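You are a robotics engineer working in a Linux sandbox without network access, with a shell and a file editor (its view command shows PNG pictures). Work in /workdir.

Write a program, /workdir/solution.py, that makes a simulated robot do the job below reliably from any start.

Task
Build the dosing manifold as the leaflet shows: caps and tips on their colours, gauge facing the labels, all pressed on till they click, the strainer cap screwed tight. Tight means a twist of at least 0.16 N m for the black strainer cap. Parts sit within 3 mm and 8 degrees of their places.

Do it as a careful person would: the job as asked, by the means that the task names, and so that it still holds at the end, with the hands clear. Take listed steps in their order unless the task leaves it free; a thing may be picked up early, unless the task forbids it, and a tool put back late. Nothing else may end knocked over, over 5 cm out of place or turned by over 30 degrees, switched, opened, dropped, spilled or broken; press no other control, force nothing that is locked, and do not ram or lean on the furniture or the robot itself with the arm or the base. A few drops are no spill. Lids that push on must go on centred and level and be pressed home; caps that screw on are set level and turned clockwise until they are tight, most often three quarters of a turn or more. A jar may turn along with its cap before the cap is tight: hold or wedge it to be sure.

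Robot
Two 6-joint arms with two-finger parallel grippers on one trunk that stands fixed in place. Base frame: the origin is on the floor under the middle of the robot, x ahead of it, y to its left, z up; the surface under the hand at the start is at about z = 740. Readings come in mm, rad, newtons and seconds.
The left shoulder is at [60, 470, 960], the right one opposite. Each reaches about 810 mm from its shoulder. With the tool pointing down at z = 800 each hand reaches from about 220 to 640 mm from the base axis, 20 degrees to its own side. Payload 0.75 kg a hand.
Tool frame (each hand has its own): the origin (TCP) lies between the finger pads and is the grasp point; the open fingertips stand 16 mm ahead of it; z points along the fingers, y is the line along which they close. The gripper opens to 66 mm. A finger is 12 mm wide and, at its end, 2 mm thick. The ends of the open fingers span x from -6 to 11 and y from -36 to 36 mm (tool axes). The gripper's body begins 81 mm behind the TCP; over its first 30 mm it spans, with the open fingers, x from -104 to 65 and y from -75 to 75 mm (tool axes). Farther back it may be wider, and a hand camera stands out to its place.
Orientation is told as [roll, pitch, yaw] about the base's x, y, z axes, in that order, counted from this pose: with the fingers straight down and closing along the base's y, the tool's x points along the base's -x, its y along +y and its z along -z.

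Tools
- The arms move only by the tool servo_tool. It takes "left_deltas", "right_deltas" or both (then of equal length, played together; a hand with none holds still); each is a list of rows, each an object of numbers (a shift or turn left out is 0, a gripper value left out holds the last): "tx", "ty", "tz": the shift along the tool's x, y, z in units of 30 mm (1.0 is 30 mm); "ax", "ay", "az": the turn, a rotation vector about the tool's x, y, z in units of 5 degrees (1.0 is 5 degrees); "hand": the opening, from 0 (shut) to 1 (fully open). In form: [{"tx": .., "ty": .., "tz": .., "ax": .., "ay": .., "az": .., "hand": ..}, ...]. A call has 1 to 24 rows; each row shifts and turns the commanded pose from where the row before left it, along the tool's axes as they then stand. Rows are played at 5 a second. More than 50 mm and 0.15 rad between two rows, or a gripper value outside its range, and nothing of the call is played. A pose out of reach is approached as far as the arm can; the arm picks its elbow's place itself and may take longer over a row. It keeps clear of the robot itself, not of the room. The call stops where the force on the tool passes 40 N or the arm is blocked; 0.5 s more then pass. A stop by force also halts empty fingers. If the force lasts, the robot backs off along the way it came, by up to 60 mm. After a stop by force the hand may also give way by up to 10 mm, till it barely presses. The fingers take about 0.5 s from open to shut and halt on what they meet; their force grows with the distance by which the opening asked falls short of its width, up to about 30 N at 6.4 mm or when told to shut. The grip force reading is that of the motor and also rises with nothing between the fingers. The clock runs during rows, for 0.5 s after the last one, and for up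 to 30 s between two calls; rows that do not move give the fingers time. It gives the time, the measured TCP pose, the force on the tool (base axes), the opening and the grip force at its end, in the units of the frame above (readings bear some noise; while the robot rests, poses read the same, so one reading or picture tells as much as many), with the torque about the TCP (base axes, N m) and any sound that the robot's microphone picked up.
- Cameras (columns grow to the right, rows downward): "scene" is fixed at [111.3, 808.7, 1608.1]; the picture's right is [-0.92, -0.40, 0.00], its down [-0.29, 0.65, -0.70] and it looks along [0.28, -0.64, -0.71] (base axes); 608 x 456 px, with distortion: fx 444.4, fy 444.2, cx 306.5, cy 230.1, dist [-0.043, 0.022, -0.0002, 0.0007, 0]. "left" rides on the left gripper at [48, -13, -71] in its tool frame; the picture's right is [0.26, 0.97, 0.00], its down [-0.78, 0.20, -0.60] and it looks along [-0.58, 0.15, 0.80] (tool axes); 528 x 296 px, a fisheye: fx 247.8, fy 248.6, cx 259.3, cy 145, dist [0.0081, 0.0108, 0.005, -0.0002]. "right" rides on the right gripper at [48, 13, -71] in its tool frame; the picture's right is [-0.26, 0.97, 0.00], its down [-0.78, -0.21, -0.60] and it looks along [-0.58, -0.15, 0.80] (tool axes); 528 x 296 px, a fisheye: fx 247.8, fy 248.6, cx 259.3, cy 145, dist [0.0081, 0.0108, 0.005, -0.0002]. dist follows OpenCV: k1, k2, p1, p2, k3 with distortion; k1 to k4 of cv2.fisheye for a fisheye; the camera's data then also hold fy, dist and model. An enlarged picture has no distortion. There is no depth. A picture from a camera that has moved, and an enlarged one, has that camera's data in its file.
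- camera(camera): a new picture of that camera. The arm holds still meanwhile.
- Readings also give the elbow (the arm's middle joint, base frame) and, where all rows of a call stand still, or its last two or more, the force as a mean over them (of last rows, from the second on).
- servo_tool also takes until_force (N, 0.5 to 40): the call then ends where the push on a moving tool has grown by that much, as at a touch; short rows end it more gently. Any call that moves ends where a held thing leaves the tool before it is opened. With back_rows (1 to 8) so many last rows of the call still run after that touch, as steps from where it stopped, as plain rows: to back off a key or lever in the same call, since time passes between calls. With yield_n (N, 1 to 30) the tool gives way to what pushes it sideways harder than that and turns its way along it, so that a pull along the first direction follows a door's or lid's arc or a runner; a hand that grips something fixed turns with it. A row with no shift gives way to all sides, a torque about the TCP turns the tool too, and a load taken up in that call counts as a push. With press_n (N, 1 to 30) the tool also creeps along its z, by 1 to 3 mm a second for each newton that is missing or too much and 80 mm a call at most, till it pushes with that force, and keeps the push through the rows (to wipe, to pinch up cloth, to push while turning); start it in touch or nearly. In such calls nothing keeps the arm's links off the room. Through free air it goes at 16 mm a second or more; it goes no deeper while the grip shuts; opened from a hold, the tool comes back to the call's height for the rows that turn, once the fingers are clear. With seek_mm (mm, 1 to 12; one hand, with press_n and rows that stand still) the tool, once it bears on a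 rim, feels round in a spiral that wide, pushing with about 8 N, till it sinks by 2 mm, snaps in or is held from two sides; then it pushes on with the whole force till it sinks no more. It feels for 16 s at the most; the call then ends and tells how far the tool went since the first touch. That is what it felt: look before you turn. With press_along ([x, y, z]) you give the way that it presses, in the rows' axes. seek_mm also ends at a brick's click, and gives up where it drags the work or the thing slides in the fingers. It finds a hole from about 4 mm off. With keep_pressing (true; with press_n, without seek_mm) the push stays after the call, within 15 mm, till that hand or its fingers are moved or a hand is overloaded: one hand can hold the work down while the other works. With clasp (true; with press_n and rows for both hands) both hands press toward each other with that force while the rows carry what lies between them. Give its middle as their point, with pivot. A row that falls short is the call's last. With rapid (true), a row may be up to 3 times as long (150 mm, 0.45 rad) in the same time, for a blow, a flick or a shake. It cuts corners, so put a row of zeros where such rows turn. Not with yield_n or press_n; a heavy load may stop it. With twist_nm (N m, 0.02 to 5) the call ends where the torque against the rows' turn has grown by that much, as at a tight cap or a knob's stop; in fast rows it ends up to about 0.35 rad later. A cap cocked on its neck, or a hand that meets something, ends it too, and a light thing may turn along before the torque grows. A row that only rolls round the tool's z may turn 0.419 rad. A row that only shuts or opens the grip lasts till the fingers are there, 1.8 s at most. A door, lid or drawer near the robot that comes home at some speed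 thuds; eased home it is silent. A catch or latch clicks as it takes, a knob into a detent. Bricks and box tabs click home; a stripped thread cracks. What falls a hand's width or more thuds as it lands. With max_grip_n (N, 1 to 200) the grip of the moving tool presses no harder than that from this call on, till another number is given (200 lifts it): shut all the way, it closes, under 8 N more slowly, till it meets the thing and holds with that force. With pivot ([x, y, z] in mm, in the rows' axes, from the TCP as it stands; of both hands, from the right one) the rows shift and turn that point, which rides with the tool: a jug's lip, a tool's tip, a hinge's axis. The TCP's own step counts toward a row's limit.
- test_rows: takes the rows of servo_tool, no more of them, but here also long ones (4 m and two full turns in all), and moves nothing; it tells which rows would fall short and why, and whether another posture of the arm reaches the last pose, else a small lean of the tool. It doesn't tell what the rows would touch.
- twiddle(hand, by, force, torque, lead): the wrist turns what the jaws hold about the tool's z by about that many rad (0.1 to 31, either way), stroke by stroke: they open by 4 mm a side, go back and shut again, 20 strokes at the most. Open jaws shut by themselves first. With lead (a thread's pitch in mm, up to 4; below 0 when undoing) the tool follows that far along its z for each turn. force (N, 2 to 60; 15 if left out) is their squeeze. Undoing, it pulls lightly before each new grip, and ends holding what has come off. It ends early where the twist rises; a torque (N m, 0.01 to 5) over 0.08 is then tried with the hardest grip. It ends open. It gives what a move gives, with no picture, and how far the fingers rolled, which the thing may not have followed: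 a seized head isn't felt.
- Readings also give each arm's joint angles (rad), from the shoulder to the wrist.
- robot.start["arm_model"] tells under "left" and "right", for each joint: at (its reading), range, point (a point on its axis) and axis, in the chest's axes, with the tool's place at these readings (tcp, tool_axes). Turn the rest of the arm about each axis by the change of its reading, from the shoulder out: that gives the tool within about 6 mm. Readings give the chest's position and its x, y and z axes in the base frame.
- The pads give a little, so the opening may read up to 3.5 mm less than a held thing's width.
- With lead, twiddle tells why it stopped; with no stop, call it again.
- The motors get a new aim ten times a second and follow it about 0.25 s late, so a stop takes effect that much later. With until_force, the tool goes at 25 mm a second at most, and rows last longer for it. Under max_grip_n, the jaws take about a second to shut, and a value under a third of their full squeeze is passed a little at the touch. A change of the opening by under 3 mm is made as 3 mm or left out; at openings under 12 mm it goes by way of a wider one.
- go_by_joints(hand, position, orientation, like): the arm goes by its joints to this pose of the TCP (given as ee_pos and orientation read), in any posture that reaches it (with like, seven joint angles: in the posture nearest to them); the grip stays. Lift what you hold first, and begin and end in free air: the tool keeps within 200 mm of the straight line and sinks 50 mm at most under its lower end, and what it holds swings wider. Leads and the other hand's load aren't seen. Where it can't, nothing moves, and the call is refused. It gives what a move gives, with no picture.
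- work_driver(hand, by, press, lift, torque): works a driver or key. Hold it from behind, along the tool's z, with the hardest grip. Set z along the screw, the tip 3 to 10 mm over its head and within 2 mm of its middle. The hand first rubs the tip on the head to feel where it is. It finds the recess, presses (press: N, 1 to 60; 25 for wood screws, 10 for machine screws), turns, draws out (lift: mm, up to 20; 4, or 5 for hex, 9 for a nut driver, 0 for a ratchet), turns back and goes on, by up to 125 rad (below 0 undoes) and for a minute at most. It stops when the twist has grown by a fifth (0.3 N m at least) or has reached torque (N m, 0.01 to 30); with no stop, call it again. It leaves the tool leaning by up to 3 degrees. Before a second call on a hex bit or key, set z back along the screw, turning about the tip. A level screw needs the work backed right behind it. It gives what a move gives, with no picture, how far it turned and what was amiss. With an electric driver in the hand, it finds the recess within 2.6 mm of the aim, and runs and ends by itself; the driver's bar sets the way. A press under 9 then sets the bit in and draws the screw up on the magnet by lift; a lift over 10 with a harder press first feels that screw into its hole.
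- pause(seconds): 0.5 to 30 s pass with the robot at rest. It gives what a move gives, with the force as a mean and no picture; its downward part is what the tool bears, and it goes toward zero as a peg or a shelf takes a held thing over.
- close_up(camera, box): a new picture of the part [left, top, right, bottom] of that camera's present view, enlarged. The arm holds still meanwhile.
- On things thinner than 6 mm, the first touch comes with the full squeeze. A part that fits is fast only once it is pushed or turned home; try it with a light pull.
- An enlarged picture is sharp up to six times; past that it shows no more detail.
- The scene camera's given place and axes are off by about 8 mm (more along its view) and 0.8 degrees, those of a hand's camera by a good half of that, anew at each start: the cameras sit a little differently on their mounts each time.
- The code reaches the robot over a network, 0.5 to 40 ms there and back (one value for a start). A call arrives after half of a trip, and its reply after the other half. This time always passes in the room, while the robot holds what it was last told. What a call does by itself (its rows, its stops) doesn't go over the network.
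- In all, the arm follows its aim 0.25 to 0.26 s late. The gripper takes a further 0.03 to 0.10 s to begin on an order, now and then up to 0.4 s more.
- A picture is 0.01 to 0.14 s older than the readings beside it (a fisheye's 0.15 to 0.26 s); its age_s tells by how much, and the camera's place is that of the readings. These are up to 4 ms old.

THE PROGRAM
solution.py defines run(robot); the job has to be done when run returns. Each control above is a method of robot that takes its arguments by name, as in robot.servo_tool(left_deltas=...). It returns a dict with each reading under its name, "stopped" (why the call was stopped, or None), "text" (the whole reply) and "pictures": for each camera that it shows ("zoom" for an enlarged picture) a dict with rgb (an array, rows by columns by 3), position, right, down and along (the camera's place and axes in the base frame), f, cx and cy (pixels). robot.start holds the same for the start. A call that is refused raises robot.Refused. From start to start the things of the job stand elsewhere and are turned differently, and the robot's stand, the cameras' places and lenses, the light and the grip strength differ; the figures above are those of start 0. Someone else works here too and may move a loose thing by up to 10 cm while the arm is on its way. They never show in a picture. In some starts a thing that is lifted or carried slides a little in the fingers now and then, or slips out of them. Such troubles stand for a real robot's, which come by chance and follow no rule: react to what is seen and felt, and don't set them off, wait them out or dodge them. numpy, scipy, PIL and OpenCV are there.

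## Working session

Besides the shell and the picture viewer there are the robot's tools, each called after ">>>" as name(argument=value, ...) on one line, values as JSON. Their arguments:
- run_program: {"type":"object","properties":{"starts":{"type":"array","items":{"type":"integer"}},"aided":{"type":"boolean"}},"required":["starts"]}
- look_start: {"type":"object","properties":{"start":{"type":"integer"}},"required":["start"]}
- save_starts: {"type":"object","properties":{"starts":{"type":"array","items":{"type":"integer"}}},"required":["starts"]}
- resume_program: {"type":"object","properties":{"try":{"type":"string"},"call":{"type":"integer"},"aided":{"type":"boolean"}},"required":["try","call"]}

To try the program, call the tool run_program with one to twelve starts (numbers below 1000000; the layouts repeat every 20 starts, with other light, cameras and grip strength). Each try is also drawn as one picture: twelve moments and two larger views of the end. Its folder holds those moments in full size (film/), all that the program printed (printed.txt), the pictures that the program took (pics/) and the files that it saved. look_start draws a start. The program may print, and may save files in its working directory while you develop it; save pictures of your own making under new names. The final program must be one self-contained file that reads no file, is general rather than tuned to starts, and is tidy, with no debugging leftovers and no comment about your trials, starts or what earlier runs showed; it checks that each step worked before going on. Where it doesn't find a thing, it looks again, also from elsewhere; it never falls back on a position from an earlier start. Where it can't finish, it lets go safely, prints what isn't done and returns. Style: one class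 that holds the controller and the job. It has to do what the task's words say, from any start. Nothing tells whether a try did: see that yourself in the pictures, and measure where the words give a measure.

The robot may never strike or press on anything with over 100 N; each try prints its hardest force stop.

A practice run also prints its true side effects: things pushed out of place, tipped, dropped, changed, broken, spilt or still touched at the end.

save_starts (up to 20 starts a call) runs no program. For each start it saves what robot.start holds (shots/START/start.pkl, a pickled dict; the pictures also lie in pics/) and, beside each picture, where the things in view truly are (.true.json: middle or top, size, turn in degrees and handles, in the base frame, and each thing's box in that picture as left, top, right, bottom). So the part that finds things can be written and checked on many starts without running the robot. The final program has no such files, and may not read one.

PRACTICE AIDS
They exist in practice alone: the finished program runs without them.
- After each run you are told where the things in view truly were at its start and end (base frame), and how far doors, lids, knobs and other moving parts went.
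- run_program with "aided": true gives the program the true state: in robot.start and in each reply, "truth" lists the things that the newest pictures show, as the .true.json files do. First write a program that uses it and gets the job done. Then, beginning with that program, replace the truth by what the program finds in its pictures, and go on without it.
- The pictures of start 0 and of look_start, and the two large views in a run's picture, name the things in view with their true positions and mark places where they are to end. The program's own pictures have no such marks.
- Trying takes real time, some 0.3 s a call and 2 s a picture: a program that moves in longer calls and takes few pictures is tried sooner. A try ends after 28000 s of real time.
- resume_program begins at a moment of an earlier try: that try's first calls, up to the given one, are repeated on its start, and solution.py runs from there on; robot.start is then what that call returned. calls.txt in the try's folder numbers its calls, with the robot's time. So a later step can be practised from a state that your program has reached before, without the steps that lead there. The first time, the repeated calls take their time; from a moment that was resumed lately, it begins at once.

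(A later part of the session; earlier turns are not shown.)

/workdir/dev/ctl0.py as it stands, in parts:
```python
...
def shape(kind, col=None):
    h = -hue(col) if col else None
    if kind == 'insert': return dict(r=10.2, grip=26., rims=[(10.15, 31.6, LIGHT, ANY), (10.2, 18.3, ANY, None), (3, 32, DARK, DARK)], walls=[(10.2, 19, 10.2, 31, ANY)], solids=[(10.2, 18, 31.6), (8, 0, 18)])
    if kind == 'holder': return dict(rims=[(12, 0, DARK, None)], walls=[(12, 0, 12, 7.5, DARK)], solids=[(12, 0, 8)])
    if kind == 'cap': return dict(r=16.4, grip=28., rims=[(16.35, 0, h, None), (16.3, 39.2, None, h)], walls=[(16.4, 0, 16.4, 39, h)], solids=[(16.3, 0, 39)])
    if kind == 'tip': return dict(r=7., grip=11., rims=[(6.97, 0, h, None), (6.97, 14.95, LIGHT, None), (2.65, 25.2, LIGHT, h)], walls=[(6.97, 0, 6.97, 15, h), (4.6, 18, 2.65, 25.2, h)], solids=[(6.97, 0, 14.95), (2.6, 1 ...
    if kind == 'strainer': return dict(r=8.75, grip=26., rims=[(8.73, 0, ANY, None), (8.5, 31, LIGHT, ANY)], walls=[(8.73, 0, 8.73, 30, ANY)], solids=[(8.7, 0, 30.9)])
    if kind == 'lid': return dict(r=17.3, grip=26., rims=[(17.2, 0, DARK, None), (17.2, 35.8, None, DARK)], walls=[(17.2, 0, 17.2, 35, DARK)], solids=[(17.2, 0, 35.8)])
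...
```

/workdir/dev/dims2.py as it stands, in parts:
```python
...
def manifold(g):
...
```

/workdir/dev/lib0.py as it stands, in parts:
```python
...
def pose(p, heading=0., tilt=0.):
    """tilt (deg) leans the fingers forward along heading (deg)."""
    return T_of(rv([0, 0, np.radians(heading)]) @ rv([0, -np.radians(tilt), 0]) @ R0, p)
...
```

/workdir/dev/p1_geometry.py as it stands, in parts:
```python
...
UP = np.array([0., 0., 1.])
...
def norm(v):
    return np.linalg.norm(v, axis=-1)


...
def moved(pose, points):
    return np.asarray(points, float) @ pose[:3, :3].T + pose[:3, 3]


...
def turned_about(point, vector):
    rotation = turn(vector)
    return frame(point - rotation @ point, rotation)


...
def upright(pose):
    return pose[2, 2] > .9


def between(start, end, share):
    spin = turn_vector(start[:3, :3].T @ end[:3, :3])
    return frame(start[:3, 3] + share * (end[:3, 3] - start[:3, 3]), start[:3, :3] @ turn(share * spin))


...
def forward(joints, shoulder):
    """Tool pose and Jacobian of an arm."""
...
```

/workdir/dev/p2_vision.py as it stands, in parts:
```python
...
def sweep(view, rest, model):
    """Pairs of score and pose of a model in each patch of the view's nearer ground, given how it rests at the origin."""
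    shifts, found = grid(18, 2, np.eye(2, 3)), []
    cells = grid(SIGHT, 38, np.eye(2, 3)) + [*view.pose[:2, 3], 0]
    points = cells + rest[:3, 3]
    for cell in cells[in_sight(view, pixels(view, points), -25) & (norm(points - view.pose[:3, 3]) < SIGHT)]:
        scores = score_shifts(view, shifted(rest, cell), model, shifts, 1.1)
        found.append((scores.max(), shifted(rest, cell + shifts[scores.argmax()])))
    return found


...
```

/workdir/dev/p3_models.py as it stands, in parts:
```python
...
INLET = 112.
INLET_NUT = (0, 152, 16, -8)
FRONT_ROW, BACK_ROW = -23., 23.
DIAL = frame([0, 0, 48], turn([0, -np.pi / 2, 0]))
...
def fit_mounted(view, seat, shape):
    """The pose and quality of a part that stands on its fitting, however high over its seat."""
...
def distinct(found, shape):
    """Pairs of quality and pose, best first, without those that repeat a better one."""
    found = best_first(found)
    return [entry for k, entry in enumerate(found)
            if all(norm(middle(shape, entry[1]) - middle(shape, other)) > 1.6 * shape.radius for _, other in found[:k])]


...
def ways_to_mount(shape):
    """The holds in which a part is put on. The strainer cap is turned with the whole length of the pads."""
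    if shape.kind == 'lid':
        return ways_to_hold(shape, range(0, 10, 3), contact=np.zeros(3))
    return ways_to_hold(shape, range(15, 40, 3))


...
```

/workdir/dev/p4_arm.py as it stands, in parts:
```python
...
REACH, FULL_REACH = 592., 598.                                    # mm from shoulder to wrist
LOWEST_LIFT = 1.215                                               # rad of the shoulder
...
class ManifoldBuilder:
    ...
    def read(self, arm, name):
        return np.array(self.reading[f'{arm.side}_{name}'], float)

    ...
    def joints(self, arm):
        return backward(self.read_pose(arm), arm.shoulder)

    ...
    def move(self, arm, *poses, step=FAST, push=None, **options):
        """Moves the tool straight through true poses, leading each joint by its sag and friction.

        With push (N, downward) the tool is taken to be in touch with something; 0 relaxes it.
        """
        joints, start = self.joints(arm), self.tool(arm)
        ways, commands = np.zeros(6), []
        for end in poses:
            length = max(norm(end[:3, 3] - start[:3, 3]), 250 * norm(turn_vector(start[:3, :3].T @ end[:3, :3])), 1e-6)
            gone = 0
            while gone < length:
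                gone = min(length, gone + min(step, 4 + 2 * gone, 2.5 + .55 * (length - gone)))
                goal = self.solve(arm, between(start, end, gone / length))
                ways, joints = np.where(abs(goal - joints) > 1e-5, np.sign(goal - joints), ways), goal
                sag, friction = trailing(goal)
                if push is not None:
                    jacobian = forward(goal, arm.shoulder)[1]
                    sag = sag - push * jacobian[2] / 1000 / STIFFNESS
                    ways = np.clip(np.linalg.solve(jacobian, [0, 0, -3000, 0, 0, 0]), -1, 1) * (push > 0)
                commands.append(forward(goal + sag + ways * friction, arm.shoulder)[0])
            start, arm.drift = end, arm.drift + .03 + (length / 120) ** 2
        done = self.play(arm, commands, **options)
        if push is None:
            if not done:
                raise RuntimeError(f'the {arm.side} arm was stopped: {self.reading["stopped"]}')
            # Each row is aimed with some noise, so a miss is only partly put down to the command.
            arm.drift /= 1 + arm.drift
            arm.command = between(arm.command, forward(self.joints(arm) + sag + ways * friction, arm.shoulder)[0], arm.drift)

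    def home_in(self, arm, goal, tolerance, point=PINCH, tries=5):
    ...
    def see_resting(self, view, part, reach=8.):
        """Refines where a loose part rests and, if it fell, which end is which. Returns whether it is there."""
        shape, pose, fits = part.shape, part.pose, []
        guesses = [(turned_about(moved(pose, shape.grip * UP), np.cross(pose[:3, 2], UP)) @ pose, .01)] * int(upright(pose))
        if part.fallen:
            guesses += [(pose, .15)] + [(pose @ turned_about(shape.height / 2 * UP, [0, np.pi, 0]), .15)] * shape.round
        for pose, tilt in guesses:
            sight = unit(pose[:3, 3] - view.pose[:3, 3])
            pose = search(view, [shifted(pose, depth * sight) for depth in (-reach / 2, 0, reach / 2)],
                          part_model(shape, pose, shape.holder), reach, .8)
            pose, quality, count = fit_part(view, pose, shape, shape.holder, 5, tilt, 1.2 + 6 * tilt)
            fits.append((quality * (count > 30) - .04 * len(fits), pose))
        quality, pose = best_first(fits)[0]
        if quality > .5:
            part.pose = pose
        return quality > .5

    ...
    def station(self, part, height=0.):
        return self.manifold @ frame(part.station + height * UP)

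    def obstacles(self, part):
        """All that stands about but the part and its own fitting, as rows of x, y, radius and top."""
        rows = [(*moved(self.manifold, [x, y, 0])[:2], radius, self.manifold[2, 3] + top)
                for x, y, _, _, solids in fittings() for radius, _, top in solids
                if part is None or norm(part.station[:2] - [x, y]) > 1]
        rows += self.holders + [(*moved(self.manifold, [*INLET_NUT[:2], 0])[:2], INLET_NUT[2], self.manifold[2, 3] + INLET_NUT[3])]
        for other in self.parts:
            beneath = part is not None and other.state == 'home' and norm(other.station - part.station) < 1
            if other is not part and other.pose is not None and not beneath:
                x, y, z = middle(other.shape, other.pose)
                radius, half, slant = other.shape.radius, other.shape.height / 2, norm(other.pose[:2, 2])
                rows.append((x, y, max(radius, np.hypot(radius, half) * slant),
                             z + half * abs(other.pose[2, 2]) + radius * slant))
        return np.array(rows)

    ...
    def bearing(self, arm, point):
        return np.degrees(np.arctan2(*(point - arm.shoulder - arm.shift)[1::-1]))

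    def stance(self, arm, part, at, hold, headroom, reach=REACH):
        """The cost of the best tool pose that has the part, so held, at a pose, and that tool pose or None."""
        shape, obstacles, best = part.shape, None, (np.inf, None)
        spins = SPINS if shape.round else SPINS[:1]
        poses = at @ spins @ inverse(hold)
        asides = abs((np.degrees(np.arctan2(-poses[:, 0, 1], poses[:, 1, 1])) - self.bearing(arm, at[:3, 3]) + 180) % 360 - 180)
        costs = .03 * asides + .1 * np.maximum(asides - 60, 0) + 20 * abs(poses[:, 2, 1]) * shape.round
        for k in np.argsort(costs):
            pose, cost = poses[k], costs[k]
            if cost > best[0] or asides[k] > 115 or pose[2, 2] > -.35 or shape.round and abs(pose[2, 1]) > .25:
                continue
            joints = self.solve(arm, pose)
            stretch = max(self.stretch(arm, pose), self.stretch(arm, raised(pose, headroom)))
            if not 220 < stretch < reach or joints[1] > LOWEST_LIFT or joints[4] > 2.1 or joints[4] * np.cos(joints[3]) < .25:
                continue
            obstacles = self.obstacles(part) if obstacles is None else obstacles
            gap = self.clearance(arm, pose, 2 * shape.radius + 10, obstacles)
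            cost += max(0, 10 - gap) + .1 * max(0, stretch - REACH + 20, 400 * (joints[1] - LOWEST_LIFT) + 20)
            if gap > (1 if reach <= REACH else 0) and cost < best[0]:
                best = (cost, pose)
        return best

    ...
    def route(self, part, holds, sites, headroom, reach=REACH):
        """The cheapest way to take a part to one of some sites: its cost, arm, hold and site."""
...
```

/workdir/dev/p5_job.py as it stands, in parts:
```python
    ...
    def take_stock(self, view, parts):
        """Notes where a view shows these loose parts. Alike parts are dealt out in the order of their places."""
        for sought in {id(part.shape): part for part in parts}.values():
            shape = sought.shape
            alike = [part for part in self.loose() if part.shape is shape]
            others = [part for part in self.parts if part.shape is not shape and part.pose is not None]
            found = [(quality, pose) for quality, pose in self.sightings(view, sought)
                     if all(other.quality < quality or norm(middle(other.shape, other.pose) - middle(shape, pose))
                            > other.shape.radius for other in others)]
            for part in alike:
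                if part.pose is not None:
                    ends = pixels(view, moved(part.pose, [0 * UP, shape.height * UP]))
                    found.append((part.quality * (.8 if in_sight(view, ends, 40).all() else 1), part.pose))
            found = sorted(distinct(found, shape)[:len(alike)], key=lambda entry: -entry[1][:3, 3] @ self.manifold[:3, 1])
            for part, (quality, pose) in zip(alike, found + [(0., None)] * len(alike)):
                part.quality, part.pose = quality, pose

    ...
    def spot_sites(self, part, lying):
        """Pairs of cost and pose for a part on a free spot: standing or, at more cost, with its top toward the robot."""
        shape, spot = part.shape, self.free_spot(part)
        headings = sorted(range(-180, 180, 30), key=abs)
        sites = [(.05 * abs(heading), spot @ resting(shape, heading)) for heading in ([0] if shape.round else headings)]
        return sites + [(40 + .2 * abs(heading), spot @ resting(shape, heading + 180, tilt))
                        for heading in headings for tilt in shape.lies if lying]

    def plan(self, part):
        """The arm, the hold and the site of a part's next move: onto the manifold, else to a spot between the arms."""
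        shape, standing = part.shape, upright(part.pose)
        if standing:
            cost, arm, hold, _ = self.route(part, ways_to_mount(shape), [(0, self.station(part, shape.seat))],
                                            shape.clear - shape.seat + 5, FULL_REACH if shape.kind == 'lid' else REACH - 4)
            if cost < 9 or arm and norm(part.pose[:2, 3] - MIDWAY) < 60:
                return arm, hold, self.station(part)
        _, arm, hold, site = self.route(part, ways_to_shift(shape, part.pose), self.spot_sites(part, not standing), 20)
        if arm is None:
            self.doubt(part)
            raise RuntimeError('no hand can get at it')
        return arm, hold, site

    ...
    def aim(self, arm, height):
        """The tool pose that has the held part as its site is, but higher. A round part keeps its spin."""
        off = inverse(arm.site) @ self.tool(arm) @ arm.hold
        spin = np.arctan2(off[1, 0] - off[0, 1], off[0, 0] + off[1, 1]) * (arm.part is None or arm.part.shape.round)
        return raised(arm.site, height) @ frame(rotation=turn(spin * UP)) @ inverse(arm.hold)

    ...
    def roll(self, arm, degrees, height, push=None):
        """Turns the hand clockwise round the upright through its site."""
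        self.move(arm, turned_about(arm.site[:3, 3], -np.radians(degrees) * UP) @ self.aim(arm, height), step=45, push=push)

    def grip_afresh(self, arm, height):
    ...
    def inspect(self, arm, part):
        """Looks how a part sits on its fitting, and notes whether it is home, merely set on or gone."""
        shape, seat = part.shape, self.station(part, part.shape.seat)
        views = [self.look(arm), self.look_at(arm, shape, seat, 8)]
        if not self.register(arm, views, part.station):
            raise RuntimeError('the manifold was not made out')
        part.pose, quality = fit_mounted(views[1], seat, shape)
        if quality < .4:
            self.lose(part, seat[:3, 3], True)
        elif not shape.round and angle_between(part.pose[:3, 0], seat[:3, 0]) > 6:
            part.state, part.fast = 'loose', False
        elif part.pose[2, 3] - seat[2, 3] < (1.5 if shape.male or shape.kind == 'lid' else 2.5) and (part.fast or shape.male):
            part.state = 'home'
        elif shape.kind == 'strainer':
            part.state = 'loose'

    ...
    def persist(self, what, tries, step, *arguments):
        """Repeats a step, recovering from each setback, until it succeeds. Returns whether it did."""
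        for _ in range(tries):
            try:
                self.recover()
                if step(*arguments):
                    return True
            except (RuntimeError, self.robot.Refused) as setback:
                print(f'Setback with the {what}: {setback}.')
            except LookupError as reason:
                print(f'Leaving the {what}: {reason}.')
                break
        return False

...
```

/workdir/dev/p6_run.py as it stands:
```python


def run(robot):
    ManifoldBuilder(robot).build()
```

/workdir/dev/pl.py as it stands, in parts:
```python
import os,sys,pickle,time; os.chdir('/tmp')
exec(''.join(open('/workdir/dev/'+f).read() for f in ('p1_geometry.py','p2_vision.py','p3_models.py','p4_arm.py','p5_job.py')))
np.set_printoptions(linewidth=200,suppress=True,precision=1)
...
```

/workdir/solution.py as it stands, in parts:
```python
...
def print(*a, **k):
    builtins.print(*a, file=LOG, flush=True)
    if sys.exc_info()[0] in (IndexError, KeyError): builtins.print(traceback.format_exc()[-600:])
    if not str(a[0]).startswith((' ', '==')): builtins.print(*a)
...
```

```bash
cd /workdir/dev; mkdir -p bak7; cp p?_*.py bak7/; python - <<'E'
def sub(f, pairs):
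    s=open(f).read()
    for a,b in pairs:
        assert s.count(a)==1,(f,a,s.count(a))
        s=s.replace(a,b)
    open(f,'w').write(s)
sub('p2_vision.py',[
('''"""Pairs of score and pose of a model in each patch of the view's nearer ground, given how it rests at the origin."""''',
 '''"""Score and pose of a model in each patch of the view's nearer ground, given how it rests at the origin."""'''),
])
sub('p3_models.py',[
("INLET_NUT = (0, 152, 16, -8)\n","INLET_NUT = (0, 152, 16, -8)  # x, y, radius, top\n"),
])
sub('p4_arm.py',[
('''            arm.command = between(arm.command, forward(self.joints(arm) + sag + ways * friction, arm.shoulder)[0], arm.drift)
''','''            implied = forward(self.joints(arm) + sag + ways * friction, arm.shoulder)[0]
            arm.command = between(arm.command, implied, arm.drift)
'''),
('''        guesses = [(turned_about(moved(pose, shape.grip * UP), np.cross(pose[:3, 2], UP)) @ pose, .01)] * int(upright(pose))
''','''        plumb = turned_about(moved(pose, shape.grip * UP), np.cross(pose[:3, 2], UP)) @ pose
        guesses = [(plumb, .01)] if upright(pose) else []
'''),
('''        rows = [(*moved(self.manifold, [x, y, 0])[:2], radius, self.manifold[2, 3] + top)
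                for x, y, _, _, solids in fittings() for radius, _, top in solids
                if part is None or norm(part.station[:2] - [x, y]) > 1]
        rows += self.holders + [(*moved(self.manifold, [*INLET_NUT[:2], 0])[:2], INLET_NUT[2], self.manifold[2, 3] + INLET_NUT[3])]
''','''        fixed = [(x, y, radius, top) for x, y, _, _, solids in fittings() for radius, _, top in solids
                 if part is None or norm(part.station[:2] - [x, y]) > 1]
        rows = self.holders + [(*moved(self.manifold, [x, y, 0])[:2], radius, self.manifold[2, 3] + top)
                               for x, y, radius, top in fixed + [INLET_NUT]]
'''),
('''        asides = abs((np.degrees(np.arctan2(-poses[:, 0, 1], poses[:, 1, 1])) - self.bearing(arm, at[:3, 3]) + 180) % 360 - 180)
''','''        headings = np.degrees(np.arctan2(-poses[:, 0, 1], poses[:, 1, 1]))
        asides = abs((headings - self.bearing(arm, at[:3, 3]) + 180) % 360 - 180)
'''),
('''            if not 220 < stretch < reach or joints[1] > LOWEST_LIFT or joints[4] > 2.1 or joints[4] * np.cos(joints[3]) < .25:
                continue
''','''            awkward = joints[1] > LOWEST_LIFT or joints[4] > 2.1 or joints[4] * np.cos(joints[3]) < .25
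            if awkward or not 220 < stretch < reach:
                continue
'''),
])
sub('p5_job.py',[
('''            found = sorted(distinct(found, shape)[:len(alike)], key=lambda entry: -entry[1][:3, 3] @ self.manifold[:3, 1])
''','''            found = distinct(found, shape)[:len(alike)]
            found.sort(key=lambda entry: -entry[1][:3, 3] @ self.manifold[:3, 1])
'''),
('''"""Pairs of cost and pose for a part on a free spot: standing or, at more cost, with its top toward the robot."""''',
 '''"""Costs and poses of a part on a free spot: standing or, at more cost, lying with its top toward the robot."""'''),
('''            cost, arm, hold, _ = self.route(part, ways_to_mount(shape), [(0, self.station(part, shape.seat))],
                                            shape.clear - shape.seat + 5, FULL_REACH if shape.kind == 'lid' else REACH - 4)
''','''            reach = FULL_REACH if shape.kind == 'lid' else REACH - 4
            cost, arm, hold, _ = self.route(part, ways_to_mount(shape), [(0, self.station(part, shape.seat))],
                                            shape.clear - shape.seat + 5, reach)
'''),
('''        self.move(arm, turned_about(arm.site[:3, 3], -np.radians(degrees) * UP) @ self.aim(arm, height), step=45, push=push)
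''','''        goal = turned_about(arm.site[:3, 3], -np.radians(degrees) * UP) @ self.aim(arm, height)
        self.move(arm, goal, step=45, push=push)
'''),
('''        part.pose, quality = fit_mounted(views[1], seat, shape)
''','''        part.pose, quality = fit_mounted(views[1], seat, shape)
        seated = part.pose[2, 3] - seat[2, 3] < (1.5 if shape.male or shape.kind == 'lid' else 2.5)
'''),
('''        elif part.pose[2, 3] - seat[2, 3] < (1.5 if shape.male or shape.kind == 'lid' else 2.5) and (part.fast or shape.male):
''','''        elif seated and (part.fast or shape.male):
'''),
("except (RuntimeError, self.robot.Refused) as setback:","except (RuntimeError, ValueError, self.robot.Refused) as setback:"),
])
E
awk 'length>120{print FILENAME": "FNR": "length": "$0}' p1_geometry.py p2_vision.py p3_models.py p4_arm.py p5_job.py p6_run.py
./mk.sh p1_geometry.py p2_vision.py p3_models.py p4_arm.py p5_job.py p6_run.py; python - <<'E'
import ast,re,collections
src=open('/workdir/solution.py').read(); t=ast.parse(src)
defs=[n.name for n in ast.walk(t) if isinstance(n,ast.FunctionDef)]
consts=[x.id for n in t.body if isinstance(n,ast.Assign) for tg in n.targets for x in ast.walk(tg) if isinstance(x,ast.Name)]
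for d in defs+consts:
    if len(re.findall(r'\b'+d+r'\b',src))<2: print('unused',d)
print(len(src.split('\n')))
E
grep -n -B2 -A1 '^# -----' /workdir/solution.py | head -60; grep -n "heard" /workdir/runs/027_start35/log.txt | sed 's/.*\(heard[^]]*\).*/\1/' | sort | uniq -c
```

```text
unused run
unused __init__
1544
12-
13-
14:# ---------------------------------------------------------------- poses and arm kinematics
15-
--
119-
120-
121:# ---------------------------------------------------------------- edge models and fitting
122-# An edge point is a row: place (3), tangent (3), outward direction (3), cue (3). The cue is
--
383-
384-
385:# ---------------------------------------------------------------- the kit and the hand
386-# A part's origin is the middle of its foot. The manifold's is the middle of its top face,
--
710-    at_top = ways_to_hold(shape, leans, shape.height - 6) if shape.kind in ('cap', 'lid') else []
711-    return ways_to_hold(shape, leans) + [(cost + 10, hold) for cost, hold in at_top]
712:# ---------------------------------------------------------------- the job
713-
      9 heard: snap'
```

```bash
cd /workdir/dev; printf '\n\n' >> p3_models.py; ./mk.sh p1_geometry.py p2_vision.py p3_models.py p4_arm.py p5_job.py dbg.py inj.py p6_run.py; python -c "import ast;ast.parse(open('/workdir/solution.py').read())"
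```

```text
(no output)
```

>>> run_program(starts=[51,1057,1079,47,48,50])

```text
start 51: the program ran to its end; ended at 5741 s after 1908 calls; force stops 0; side effects: none; picture: runs/035_start51/film.png
truly, at the start (base frame, mm): white venturi insert middle [615.0, 205.0, 766.0], turned -90.0 degrees; white venturi insert middle [615.0, 140.0, 766.0], turned -90.0 degrees; white venturi insert middle [615.0, -270.0, 766.0], turned -90.0 degrees; white venturi insert middle [615.0, -335.0, 766.0], turned -90.0 degrees; steel mesh strainer middle [625.0, 60.0, 766.0], turned -90.0 degrees; red valve cap middle [450.0, -275.0, 770.0], turned -90.0 degrees; red metering tip middle [525.0, 220.0, 763.0], turned -90.0 degrees; yellow valve cap middle [450.0, 145.0, 770.0], turned -90.0 degrees; yellow metering tip middle [525.0, -350.0, 763.0], turned -90.0 degrees; blue valve cap middle [450.0, -350.0, 770.0], turned -90.0 degrees; blue metering tip middle [525.0, 150.0, 763.0], turned -90.0 degrees; green valve cap middle [450.0, 220.0, 770.0], turned -90.0 degrees; green metering tip middle [525.0, -280.0, 763.0], turned -90.0 degrees; black strainer cap middle [625.0, -65.0, 769.0], turned -90.0 degrees; pressure gauge middle [625.0, -185.0, 784.0], turned -90.0 degrees; teal work t-shirt middle [561.0, 394.0, 786.0], its own corners (two of the hem, then the upper outer ends) [[604.0, 492.0, 742.0], [585.0, 460.0, 741.0], [521.0, 491.0, 770.0], [535.0, 490.0, 744.0]], the middle of its top edge [539.0, 335.0, 819.0], 12% lying open
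truly, at the end (base frame, mm): white venturi insert middle [514.0, -64.0, 809.0], turned -109.0 degrees; white venturi insert middle [580.0, -103.0, 759.0], turned -121.0 degrees; red valve cap middle [514.0, -8.0, 811.0], turned -66.0 degrees; red metering tip middle [468.0, -9.0, 807.0], turned -109.0 degrees; yellow valve cap middle [190.0, -168.0, 757.0], turned 41.0 degrees; yellow metering tip middle [468.0, -65.0, 807.0], turned -56.0 degrees; blue valve cap middle [514.0, -120.0, 811.0], turned -72.0 degrees; blue metering tip middle [468.0, -121.0, 807.0], turned -158.0 degrees; green valve cap middle [453.0, 217.0, 770.0], turned -90.0 degrees; green metering tip middle [469.0, -177.0, 808.0], turned 151.0 degrees; black strainer cap middle [467.0, 47.0, 809.0], turned -26.0 degrees; pressure gauge middle [513.0, 48.0, 828.0], turned -90.0 degrees; teal work t-shirt middle [561.0, 394.0, 786.0], its own corners (two of the hem, then the upper outer ends) [[604.0, 492.0, 742.0], [585.0, 460.0, 741.0], [521.0, 491.0, 770.0], [535.0, 490.0, 744.0]], the middle of its top edge [539.0, 335.0, 819.0], 12% lying open; manifold block middle [491.0, -62.0, 780.0], turned -90.0 degrees; orange towel middle [542.0, -519.0, 763.0], its own corners [[518.0, -563.0, 743.0], [651.0, -635.0, 751.0], [655.0, -569.0, 765.0], [405.0, -508.0, 743.0]], 26% lying open; dosing manifold kit board middle [543.0, -68.0, 751.0], turned -90.0 degrees
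Setback with the insert for the green socket: injected.
Leaving the insert for the green socket: it was not found.
Setback with the yellow cap: injected.
Leaving the yellow cap: it was not found.
Setback with the blue cap: injected.
Setback with the green tip: injected.
Setback with the strainer: injected.
Setback with the strainer: no hand can get at it.
Setback with the strainer: no hand can get at it.
Setback with the strainer: no hand can get at it.
Setback with the strainer: no hand can get at it.
Setback with the strainer: no hand can get at it.
Setback with the strainer: no hand can get at it.
Setback with the insert for the green socket: the right arm was stopped: stopped in row 4 (right hand): the held thing left the tool; the commanded pose is now the measured one.
Leaving the insert for the green socket: it was not found.
Setback with the yellow cap: no hand can get at it.
Leaving the yellow cap: it was not found.
Setback with the strainer: no hand can get at it.
Setback with the strainer: no hand can get at it.
Setback with the strainer: no hand can get at it.
Setback with the strainer: no hand can get at it.
Not done: insert for the green socket, yellow cap, green cap.

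start 1057: the program ran to its end; ended at 4520 s after 1616 calls; force stops 0; side effects: none; picture: runs/035_start1057/film.png
truly, at the start (base frame, mm): white venturi insert middle [615.0, 205.0, 766.0], turned -90.0 degrees; white venturi insert middle [615.0, 140.0, 766.0], turned -90.0 degrees; white venturi insert middle [615.0, -270.0, 766.0], turned -90.0 degrees; white venturi insert middle [615.0, -335.0, 766.0], turned -90.0 degrees; steel mesh strainer middle [625.0, 60.0, 766.0], turned -90.0 degrees; red valve cap middle [450.0, -275.0, 770.0], turned -90.0 degrees; red metering tip middle [525.0, 220.0, 763.0], turned -90.0 degrees; yellow valve cap middle [450.0, 145.0, 770.0], turned -90.0 degrees; yellow metering tip middle [525.0, -350.0, 763.0], turned -90.0 degrees; blue valve cap middle [450.0, -350.0, 770.0], turned -90.0 degrees; blue metering tip middle [525.0, 150.0, 763.0], turned -90.0 degrees; green valve cap middle [450.0, 220.0, 770.0], turned -90.0 degrees; green metering tip middle [525.0, -280.0, 763.0], turned -90.0 degrees; black strainer cap middle [625.0, -65.0, 769.0], turned -90.0 degrees; pressure gauge middle [625.0, -185.0, 784.0], turned -90.0 degrees; manifold block middle [490.0, -62.0, 780.0], turned -90.0 degrees
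truly, at the end (base frame, mm): white venturi insert middle [512.0, -9.0, 809.0], turned -116.0 degrees; white venturi insert middle [513.0, -64.0, 809.0], turned -133.0 degrees; steel mesh strainer middle [467.0, 47.0, 806.0], turned -104.0 degrees; red valve cap middle [489.0, -35.0, 807.0], turned -37.0 degrees; red metering tip middle [467.0, -9.0, 807.0], turned -109.0 degrees; yellow valve cap middle [513.0, -65.0, 811.0], turned -157.0 degrees; yellow metering tip middle [467.0, -65.0, 807.0], turned -67.0 degrees; blue valve cap middle [513.0, -121.0, 811.0], turned -71.0 degrees; blue metering tip middle [467.0, -121.0, 807.0], turned -73.0 degrees; green valve cap middle [513.0, -177.0, 811.0], turned -140.0 degrees; black strainer cap middle [204.0, 20.0, 758.0], turned -127.0 degrees; pressure gauge middle [513.0, 47.0, 828.0], turned -91.0 degrees; teal work t-shirt middle [561.0, 394.0, 786.0], its own corners (two of the hem, then the upper outer ends) [[604.0, 492.0, 742.0], [585.0, 460.0, 741.0], [521.0, 490.0, 770.0], [536.0, 490.0, 744.0]], the middle of its top edge [539.0, 335.0, 819.0], 12% lying open; manifold block middle [490.0, -62.0, 780.0], turned -90.0 degrees; orange towel middle [542.0, -520.0, 763.0], its own corners [[518.0, -564.0, 743.0], [651.0, -635.0, 751.0], [655.0, -569.0, 765.0], [405.0, -508.0, 743.0]], 26% lying open; dosing manifold kit board middle [540.0, -65.0, 751.0], turned -90.0 degrees
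Setback with the insert for the yellow socket: injected.
Setback with the insert for the blue socket: injected.
Setback with the red cap: injected.
Leaving the red cap: it was not found.
Setback with the blue cap: injected.
Setback with the green tip: injected.
Setback with the green tip: it slipped out of the fingers.
Setback with the green tip: it slipped out of the fingers.
Setback with the green tip: it slipped out of the fingers.
Setback with the green tip: it slipped out of the fingers.
Setback with the green tip: it slipped out of the fingers.
Leaving the strainer cap: it was not found.
Setback with the red cap: no hand can get at it.
Setback with the red cap: no hand can get at it.
Setback with the red cap: no hand can get at it.
Setback with the red cap: no hand can get at it.
Leaving the red cap: it was not found.
Setback with the green tip: it slipped out of the fingers.
Setback with the green tip: it slipped out of the fingers.
Setback with the green tip: it slipped out of the fingers.
Setback with the green tip: it slipped out of the fingers.
Setback with the green tip: it slipped out of the fingers.
Setback with the green tip: it slipped out of the fingers.
Setback with the green tip: it slipped out of the fingers.
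Leaving the strainer cap: it was not found.
Not done: red cap, green tip, strainer cap.

start 1079: the program ran to its end; ended at 2252 s after 1137 calls; force stops 1, the hardest at 40 N; side effects: dm bowl is still touched; picture: runs/035_start1079/film.png
truly, at the start (base frame, mm): white venturi insert middle [615.0, 205.0, 766.0], turned -90.0 degrees; white venturi insert middle [615.0, 140.0, 766.0], turned -90.0 degrees; white venturi insert middle [615.0, -270.0, 766.0], turned -90.0 degrees; white venturi insert middle [615.0, -335.0, 766.0], turned -90.0 degrees; steel mesh strainer middle [625.0, 60.0, 766.0], turned -90.0 degrees; red valve cap middle [450.0, -275.0, 770.0], turned -90.0 degrees; red metering tip middle [525.0, 220.0, 763.0], turned -90.0 degrees; yellow valve cap middle [450.0, 145.0, 770.0], turned -90.0 degrees; yellow metering tip middle [525.0, -350.0, 763.0], turned -90.0 degrees; blue valve cap middle [450.0, -350.0, 770.0], turned -90.0 degrees; blue metering tip middle [525.0, 150.0, 763.0], turned -90.0 degrees; green valve cap middle [450.0, 220.0, 770.0], turned -90.0 degrees; green metering tip middle [525.0, -280.0, 763.0], turned -90.0 degrees; black strainer cap middle [625.0, -65.0, 769.0], turned -90.0 degrees; pressure gauge middle [625.0, -185.0, 784.0], turned -90.0 degrees; manifold block middle [490.0, -62.0, 780.0], turned -90.0 degrees
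truly, at the end (base frame, mm): steel mesh strainer middle [467.0, 47.0, 806.0], turned -101.0 degrees; red valve cap middle [513.0, -9.0, 811.0], turned -53.0 degrees; red metering tip middle [467.0, -9.0, 807.0], turned -111.0 degrees; yellow valve cap middle [513.0, -65.0, 811.0], turned -125.0 degrees; yellow metering tip middle [467.0, -65.0, 807.0], turned -68.0 degrees; blue valve cap middle [513.0, -121.0, 811.0], turned -69.0 degrees; blue metering tip middle [467.0, -121.0, 807.0], turned -78.0 degrees; green valve cap middle [513.0, -177.0, 811.0], turned -140.0 degrees; green metering tip middle [467.0, -177.0, 807.0], turned -77.0 degrees; black strainer cap middle [188.0, -205.0, 758.0], turned -162.0 degrees; pressure gauge middle [513.0, 47.0, 828.0], turned -90.0 degrees; manifold block middle [490.0, -62.0, 780.0], turned -90.0 degrees; teal work t-shirt middle [563.0, 386.0, 772.0], its own corners (two of the hem, then the upper outer ends) [[610.0, 500.0, 742.0], [586.0, 465.0, 742.0], [519.0, 479.0, 776.0], [535.0, 490.0, 746.0]], the middle of its top edge [536.0, 301.0, 764.0], 15% lying open; orange towel middle [542.0, -519.0, 763.0], its own corners [[518.0, -563.0, 743.0], [651.0, -635.0, 751.0], [655.0, -569.0, 765.0], [405.0, -508.0, 743.0]], 26% lying open; dosing manifold kit board middle [540.0, -65.0, 751.0], turned -90.0 degrees
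Setback with the insert for the yellow socket: injected.
Setback with the insert for the blue socket: injected.
Setback with the red cap: injected.
Setback with the green tip: injected.
Setback with the strainer cap: injected.
Leaving the strainer cap: it was not found.
Setback with the strainer cap: the left arm was stopped: stopped in row 2 (left hand): the force on the tool passed its limit at 40 N (the readings are from after the stop); the commanded pose is now the measured one.
Leaving the strainer cap: it was not found.
Not done: strainer cap.

start 47: the program ran to its end; ended at 1650 s after 1033 calls; force stops 0; side effects: none; picture: runs/035_start47/film.png
truly, at the start (base frame, mm): white venturi insert middle [615.0, 205.0, 766.0], turned -90.0 degrees; white venturi insert middle [615.0, 140.0, 766.0], turned -90.0 degrees; white venturi insert middle [615.0, -270.0, 766.0], turned -90.0 degrees; white venturi insert middle [615.0, -335.0, 766.0], turned -90.0 degrees; steel mesh strainer middle [625.0, 60.0, 766.0], turned -90.0 degrees; red valve cap middle [450.0, -275.0, 770.0], turned -90.0 degrees; red metering tip middle [525.0, 220.0, 763.0], turned -90.0 degrees; yellow valve cap middle [450.0, 145.0, 770.0], turned -90.0 degrees; yellow metering tip middle [525.0, -350.0, 763.0], turned -90.0 degrees; blue valve cap middle [450.0, -350.0, 770.0], turned -90.0 degrees; blue metering tip middle [525.0, 150.0, 763.0], turned -90.0 degrees; green valve cap middle [450.0, 220.0, 770.0], turned -90.0 degrees; green metering tip middle [525.0, -280.0, 763.0], turned -90.0 degrees; black strainer cap middle [625.0, -65.0, 769.0], turned -90.0 degrees; pressure gauge middle [625.0, -185.0, 784.0], turned -90.0 degrees; manifold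 block middle [490.0, -62.0, 780.0], turned -90.0 degrees
truly, at the end (base frame, mm): white venturi insert middle [511.0, -7.0, 809.0], turned -114.0 degrees; white venturi insert middle [511.0, -63.0, 809.0], turned -110.0 degrees; steel mesh strainer middle [465.0, 48.0, 806.0], turned -102.0 degrees; red valve cap middle [511.0, -8.0, 811.0], turned -89.0 degrees; red metering tip middle [465.0, -8.0, 807.0], turned -109.0 degrees; yellow valve cap middle [512.0, -64.0, 811.0], turned -124.0 degrees; yellow metering tip middle [466.0, -64.0, 807.0], turned -64.0 degrees; blue valve cap middle [512.0, -120.0, 811.0], turned -71.0 degrees; blue metering tip middle [466.0, -120.0, 807.0], turned -134.0 degrees; green valve cap middle [512.0, -176.0, 811.0], turned -144.0 degrees; green metering tip middle [466.0, -176.0, 807.0], turned -77.0 degrees; black strainer cap middle [465.0, 48.0, 809.0], turned -55.0 degrees; pressure gauge middle [511.0, 48.0, 828.0], turned -91.0 degrees; teal work t-shirt middle [561.0, 394.0, 786.0], its own corners (two of the hem, then the upper outer ends) [[604.0, 492.0, 742.0], [585.0, 460.0, 741.0], [521.0, 490.0, 770.0], [536.0, 490.0, 744.0]], the middle of its top edge [539.0, 335.0, 819.0], 12% lying open; manifold block middle [489.0, -61.0, 780.0], turned -90.0 degrees; orange towel middle [542.0, -520.0, 763.0], its own corners [[518.0, -564.0, 743.0], [651.0, -635.0, 751.0], [655.0, -569.0, 765.0], [405.0, -508.0, 743.0]], 26% lying open
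Setback with the insert for the green socket: injected.
Setback with the yellow cap: injected.
Setback with the blue cap: injected.
Setback with the green cap: injected.
Setback with the strainer cap: injected.
The manifold is built.

start 48: the program ran to its end; ended at 1700 s after 1080 calls; force stops 1, the hardest at 40 N; side effects: none; picture: runs/035_start48/film.png
truly, at the start (base frame, mm): white venturi insert middle [615.0, 205.0, 766.0], turned -90.0 degrees; white venturi insert middle [615.0, 140.0, 766.0], turned -90.0 degrees; white venturi insert middle [615.0, -270.0, 766.0], turned -90.0 degrees; white venturi insert middle [615.0, -335.0, 766.0], turned -90.0 degrees; steel mesh strainer middle [625.0, 60.0, 766.0], turned -90.0 degrees; red valve cap middle [450.0, -275.0, 770.0], turned -90.0 degrees; red metering tip middle [525.0, 220.0, 763.0], turned -90.0 degrees; yellow valve cap middle [450.0, 145.0, 770.0], turned -90.0 degrees; yellow metering tip middle [525.0, -350.0, 763.0], turned -90.0 degrees; blue valve cap middle [450.0, -350.0, 770.0], turned -90.0 degrees; blue metering tip middle [525.0, 150.0, 763.0], turned -90.0 degrees; green valve cap middle [450.0, 220.0, 770.0], turned -90.0 degrees; green metering tip middle [525.0, -280.0, 763.0], turned -90.0 degrees; black strainer cap middle [625.0, -65.0, 769.0], turned -90.0 degrees; pressure gauge middle [625.0, -185.0, 784.0], turned -90.0 degrees; manifold block middle [490.0, -62.0, 780.0], turned -90.0 degrees
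truly, at the end (base frame, mm): white venturi insert middle [512.0, -8.0, 809.0], turned -132.0 degrees; white venturi insert middle [512.0, -64.0, 809.0], turned -129.0 degrees; red valve cap middle [512.0, -8.0, 811.0], turned -67.0 degrees; red metering tip middle [466.0, -9.0, 807.0], turned -104.0 degrees; yellow valve cap middle [513.0, -64.0, 811.0], turned -127.0 degrees; yellow metering tip middle [467.0, -65.0, 807.0], turned -61.0 degrees; blue valve cap middle [513.0, -120.0, 811.0], turned -73.0 degrees; blue metering tip middle [467.0, -121.0, 807.0], turned -79.0 degrees; green valve cap middle [513.0, -176.0, 811.0], turned -140.0 degrees; green metering tip middle [467.0, -177.0, 808.0], turned -73.0 degrees; black strainer cap middle [466.0, 47.0, 809.0], turned -47.0 degrees; pressure gauge middle [512.0, 48.0, 828.0], turned -89.0 degrees; teal work t-shirt middle [561.0, 394.0, 786.0], its own corners (two of the hem, then the upper outer ends) [[604.0, 492.0, 742.0], [585.0, 460.0, 741.0], [521.0, 490.0, 770.0], [536.0, 490.0, 744.0]], the middle of its top edge [539.0, 335.0, 819.0], 12% lying open; manifold block middle [490.0, -62.0, 780.0], turned -90.0 degrees; orange towel middle [542.0, -520.0, 763.0], its own corners [[518.0, -564.0, 743.0], [651.0, -635.0, 751.0], [655.0, -569.0, 765.0], [405.0, -508.0, 743.0]], 26% lying open; dosing manifold kit board middle [540.0, -65.0, 751.0], turned -90.0 degrees
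Setback with the insert for the red socket: injected.
Setback with the insert for the blue socket: injected.
Setback with the blue cap: injected.
Setback with the yellow tip: injected.
Setback with the green tip: injected.
The manifold is built.

start 50: the program ran to its end; ended at 5138 s after 1392 calls; force stops 0; side effects: none; picture: runs/035_start50/film.png
truly, at the start (base frame, mm): white venturi insert middle [615.0, 205.0, 766.0], turned -90.0 degrees; white venturi insert middle [615.0, 140.0, 766.0], turned -90.0 degrees; white venturi insert middle [615.0, -270.0, 766.0], turned -90.0 degrees; white venturi insert middle [615.0, -335.0, 766.0], turned -90.0 degrees; steel mesh strainer middle [625.0, 60.0, 766.0], turned -90.0 degrees; red valve cap middle [450.0, -275.0, 770.0], turned -90.0 degrees; red metering tip middle [525.0, 220.0, 763.0], turned -90.0 degrees; yellow valve cap middle [450.0, 145.0, 770.0], turned -90.0 degrees; yellow metering tip middle [525.0, -350.0, 763.0], turned -90.0 degrees; blue valve cap middle [450.0, -350.0, 770.0], turned -90.0 degrees; blue metering tip middle [525.0, 150.0, 763.0], turned -90.0 degrees; green valve cap middle [450.0, 220.0, 770.0], turned -90.0 degrees; green metering tip middle [525.0, -280.0, 763.0], turned -90.0 degrees; black strainer cap middle [625.0, -65.0, 769.0], turned -90.0 degrees; pressure gauge middle [625.0, -185.0, 784.0], turned -90.0 degrees; manifold block middle [490.0, -62.0, 780.0], turned -90.0 degrees
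truly, at the end (base frame, mm): white venturi insert middle [513.0, -64.0, 809.0], turned -114.0 degrees; steel mesh strainer middle [349.0, 82.0, 749.0], turned 108.0 degrees; red valve cap middle [513.0, -9.0, 811.0], turned -54.0 degrees; red metering tip middle [467.0, -9.0, 808.0], turned -104.0 degrees; yellow valve cap middle [517.0, 169.0, 767.0], turned 151.0 degrees; yellow metering tip middle [467.0, -65.0, 807.0], turned -55.0 degrees; blue valve cap middle [513.0, -121.0, 811.0], turned -68.0 degrees; blue metering tip middle [533.0, 147.0, 763.0], turned -90.0 degrees; green valve cap middle [513.0, -177.0, 811.0], turned -158.0 degrees; green metering tip middle [467.0, -177.0, 807.0], turned -77.0 degrees; black strainer cap middle [625.0, -65.0, 769.0], turned -90.0 degrees; pressure gauge middle [513.0, 47.0, 828.0], turned -91.0 degrees; teal work t-shirt middle [562.0, 391.0, 779.0], its own corners (two of the hem, then the upper outer ends) [[606.0, 494.0, 742.0], [585.0, 460.0, 741.0], [519.0, 489.0, 775.0], [535.0, 490.0, 744.0]], the middle of its top edge [538.0, 321.0, 793.0], 14% lying open; manifold block middle [490.0, -62.0, 780.0], turned -90.0 degrees; orange towel middle [542.0, -520.0, 763.0], its own corners [[518.0, -564.0, 743.0], [651.0, -635.0, 751.0], [655.0, -569.0, 765.0], [405.0, -508.0, 743.0]], 26% lying open; dosing manifold kit board middle [540.0, -65.0, 751.0], turned -90.0 degrees
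Setback with the insert for the yellow socket: injected.
Setback with the insert for the blue socket: it slid too far in the fingers.
Setback with the insert for the green socket: injected.
Setback with the yellow cap: injected.
Setback with the yellow cap: no hand can get at it.
Setback with the yellow cap: no hand can get at it.
Setback with the yellow cap: no hand can get at it.
Setback with the yellow cap: no hand can get at it.
Leaving the yellow cap: it was not found.
Leaving the blue tip: it was not found.
Setback with the strainer: injected.
Setback with the strainer: no hand can get at it.
Setback with the strainer: no hand can get at it.
Setback with the strainer: no hand can get at it.
Setback with the strainer: no hand can get at it.
Setback with the strainer: no hand can get at it.
Setback with the gauge: it slipped out of the fingers.
Leaving the yellow cap: it was not found.
Leaving the blue tip: it was not found.
Setback with the strainer: no hand can get at it.
Setback with the strainer: no hand can get at it.
Setback with the strainer: no hand can get at it.
Setback with the strainer: no hand can get at it.
Setback with the strainer: no hand can get at it.
Setback with the strainer: no hand can get at it.
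Not done: yellow cap, blue tip, strainer, strainer cap.
```

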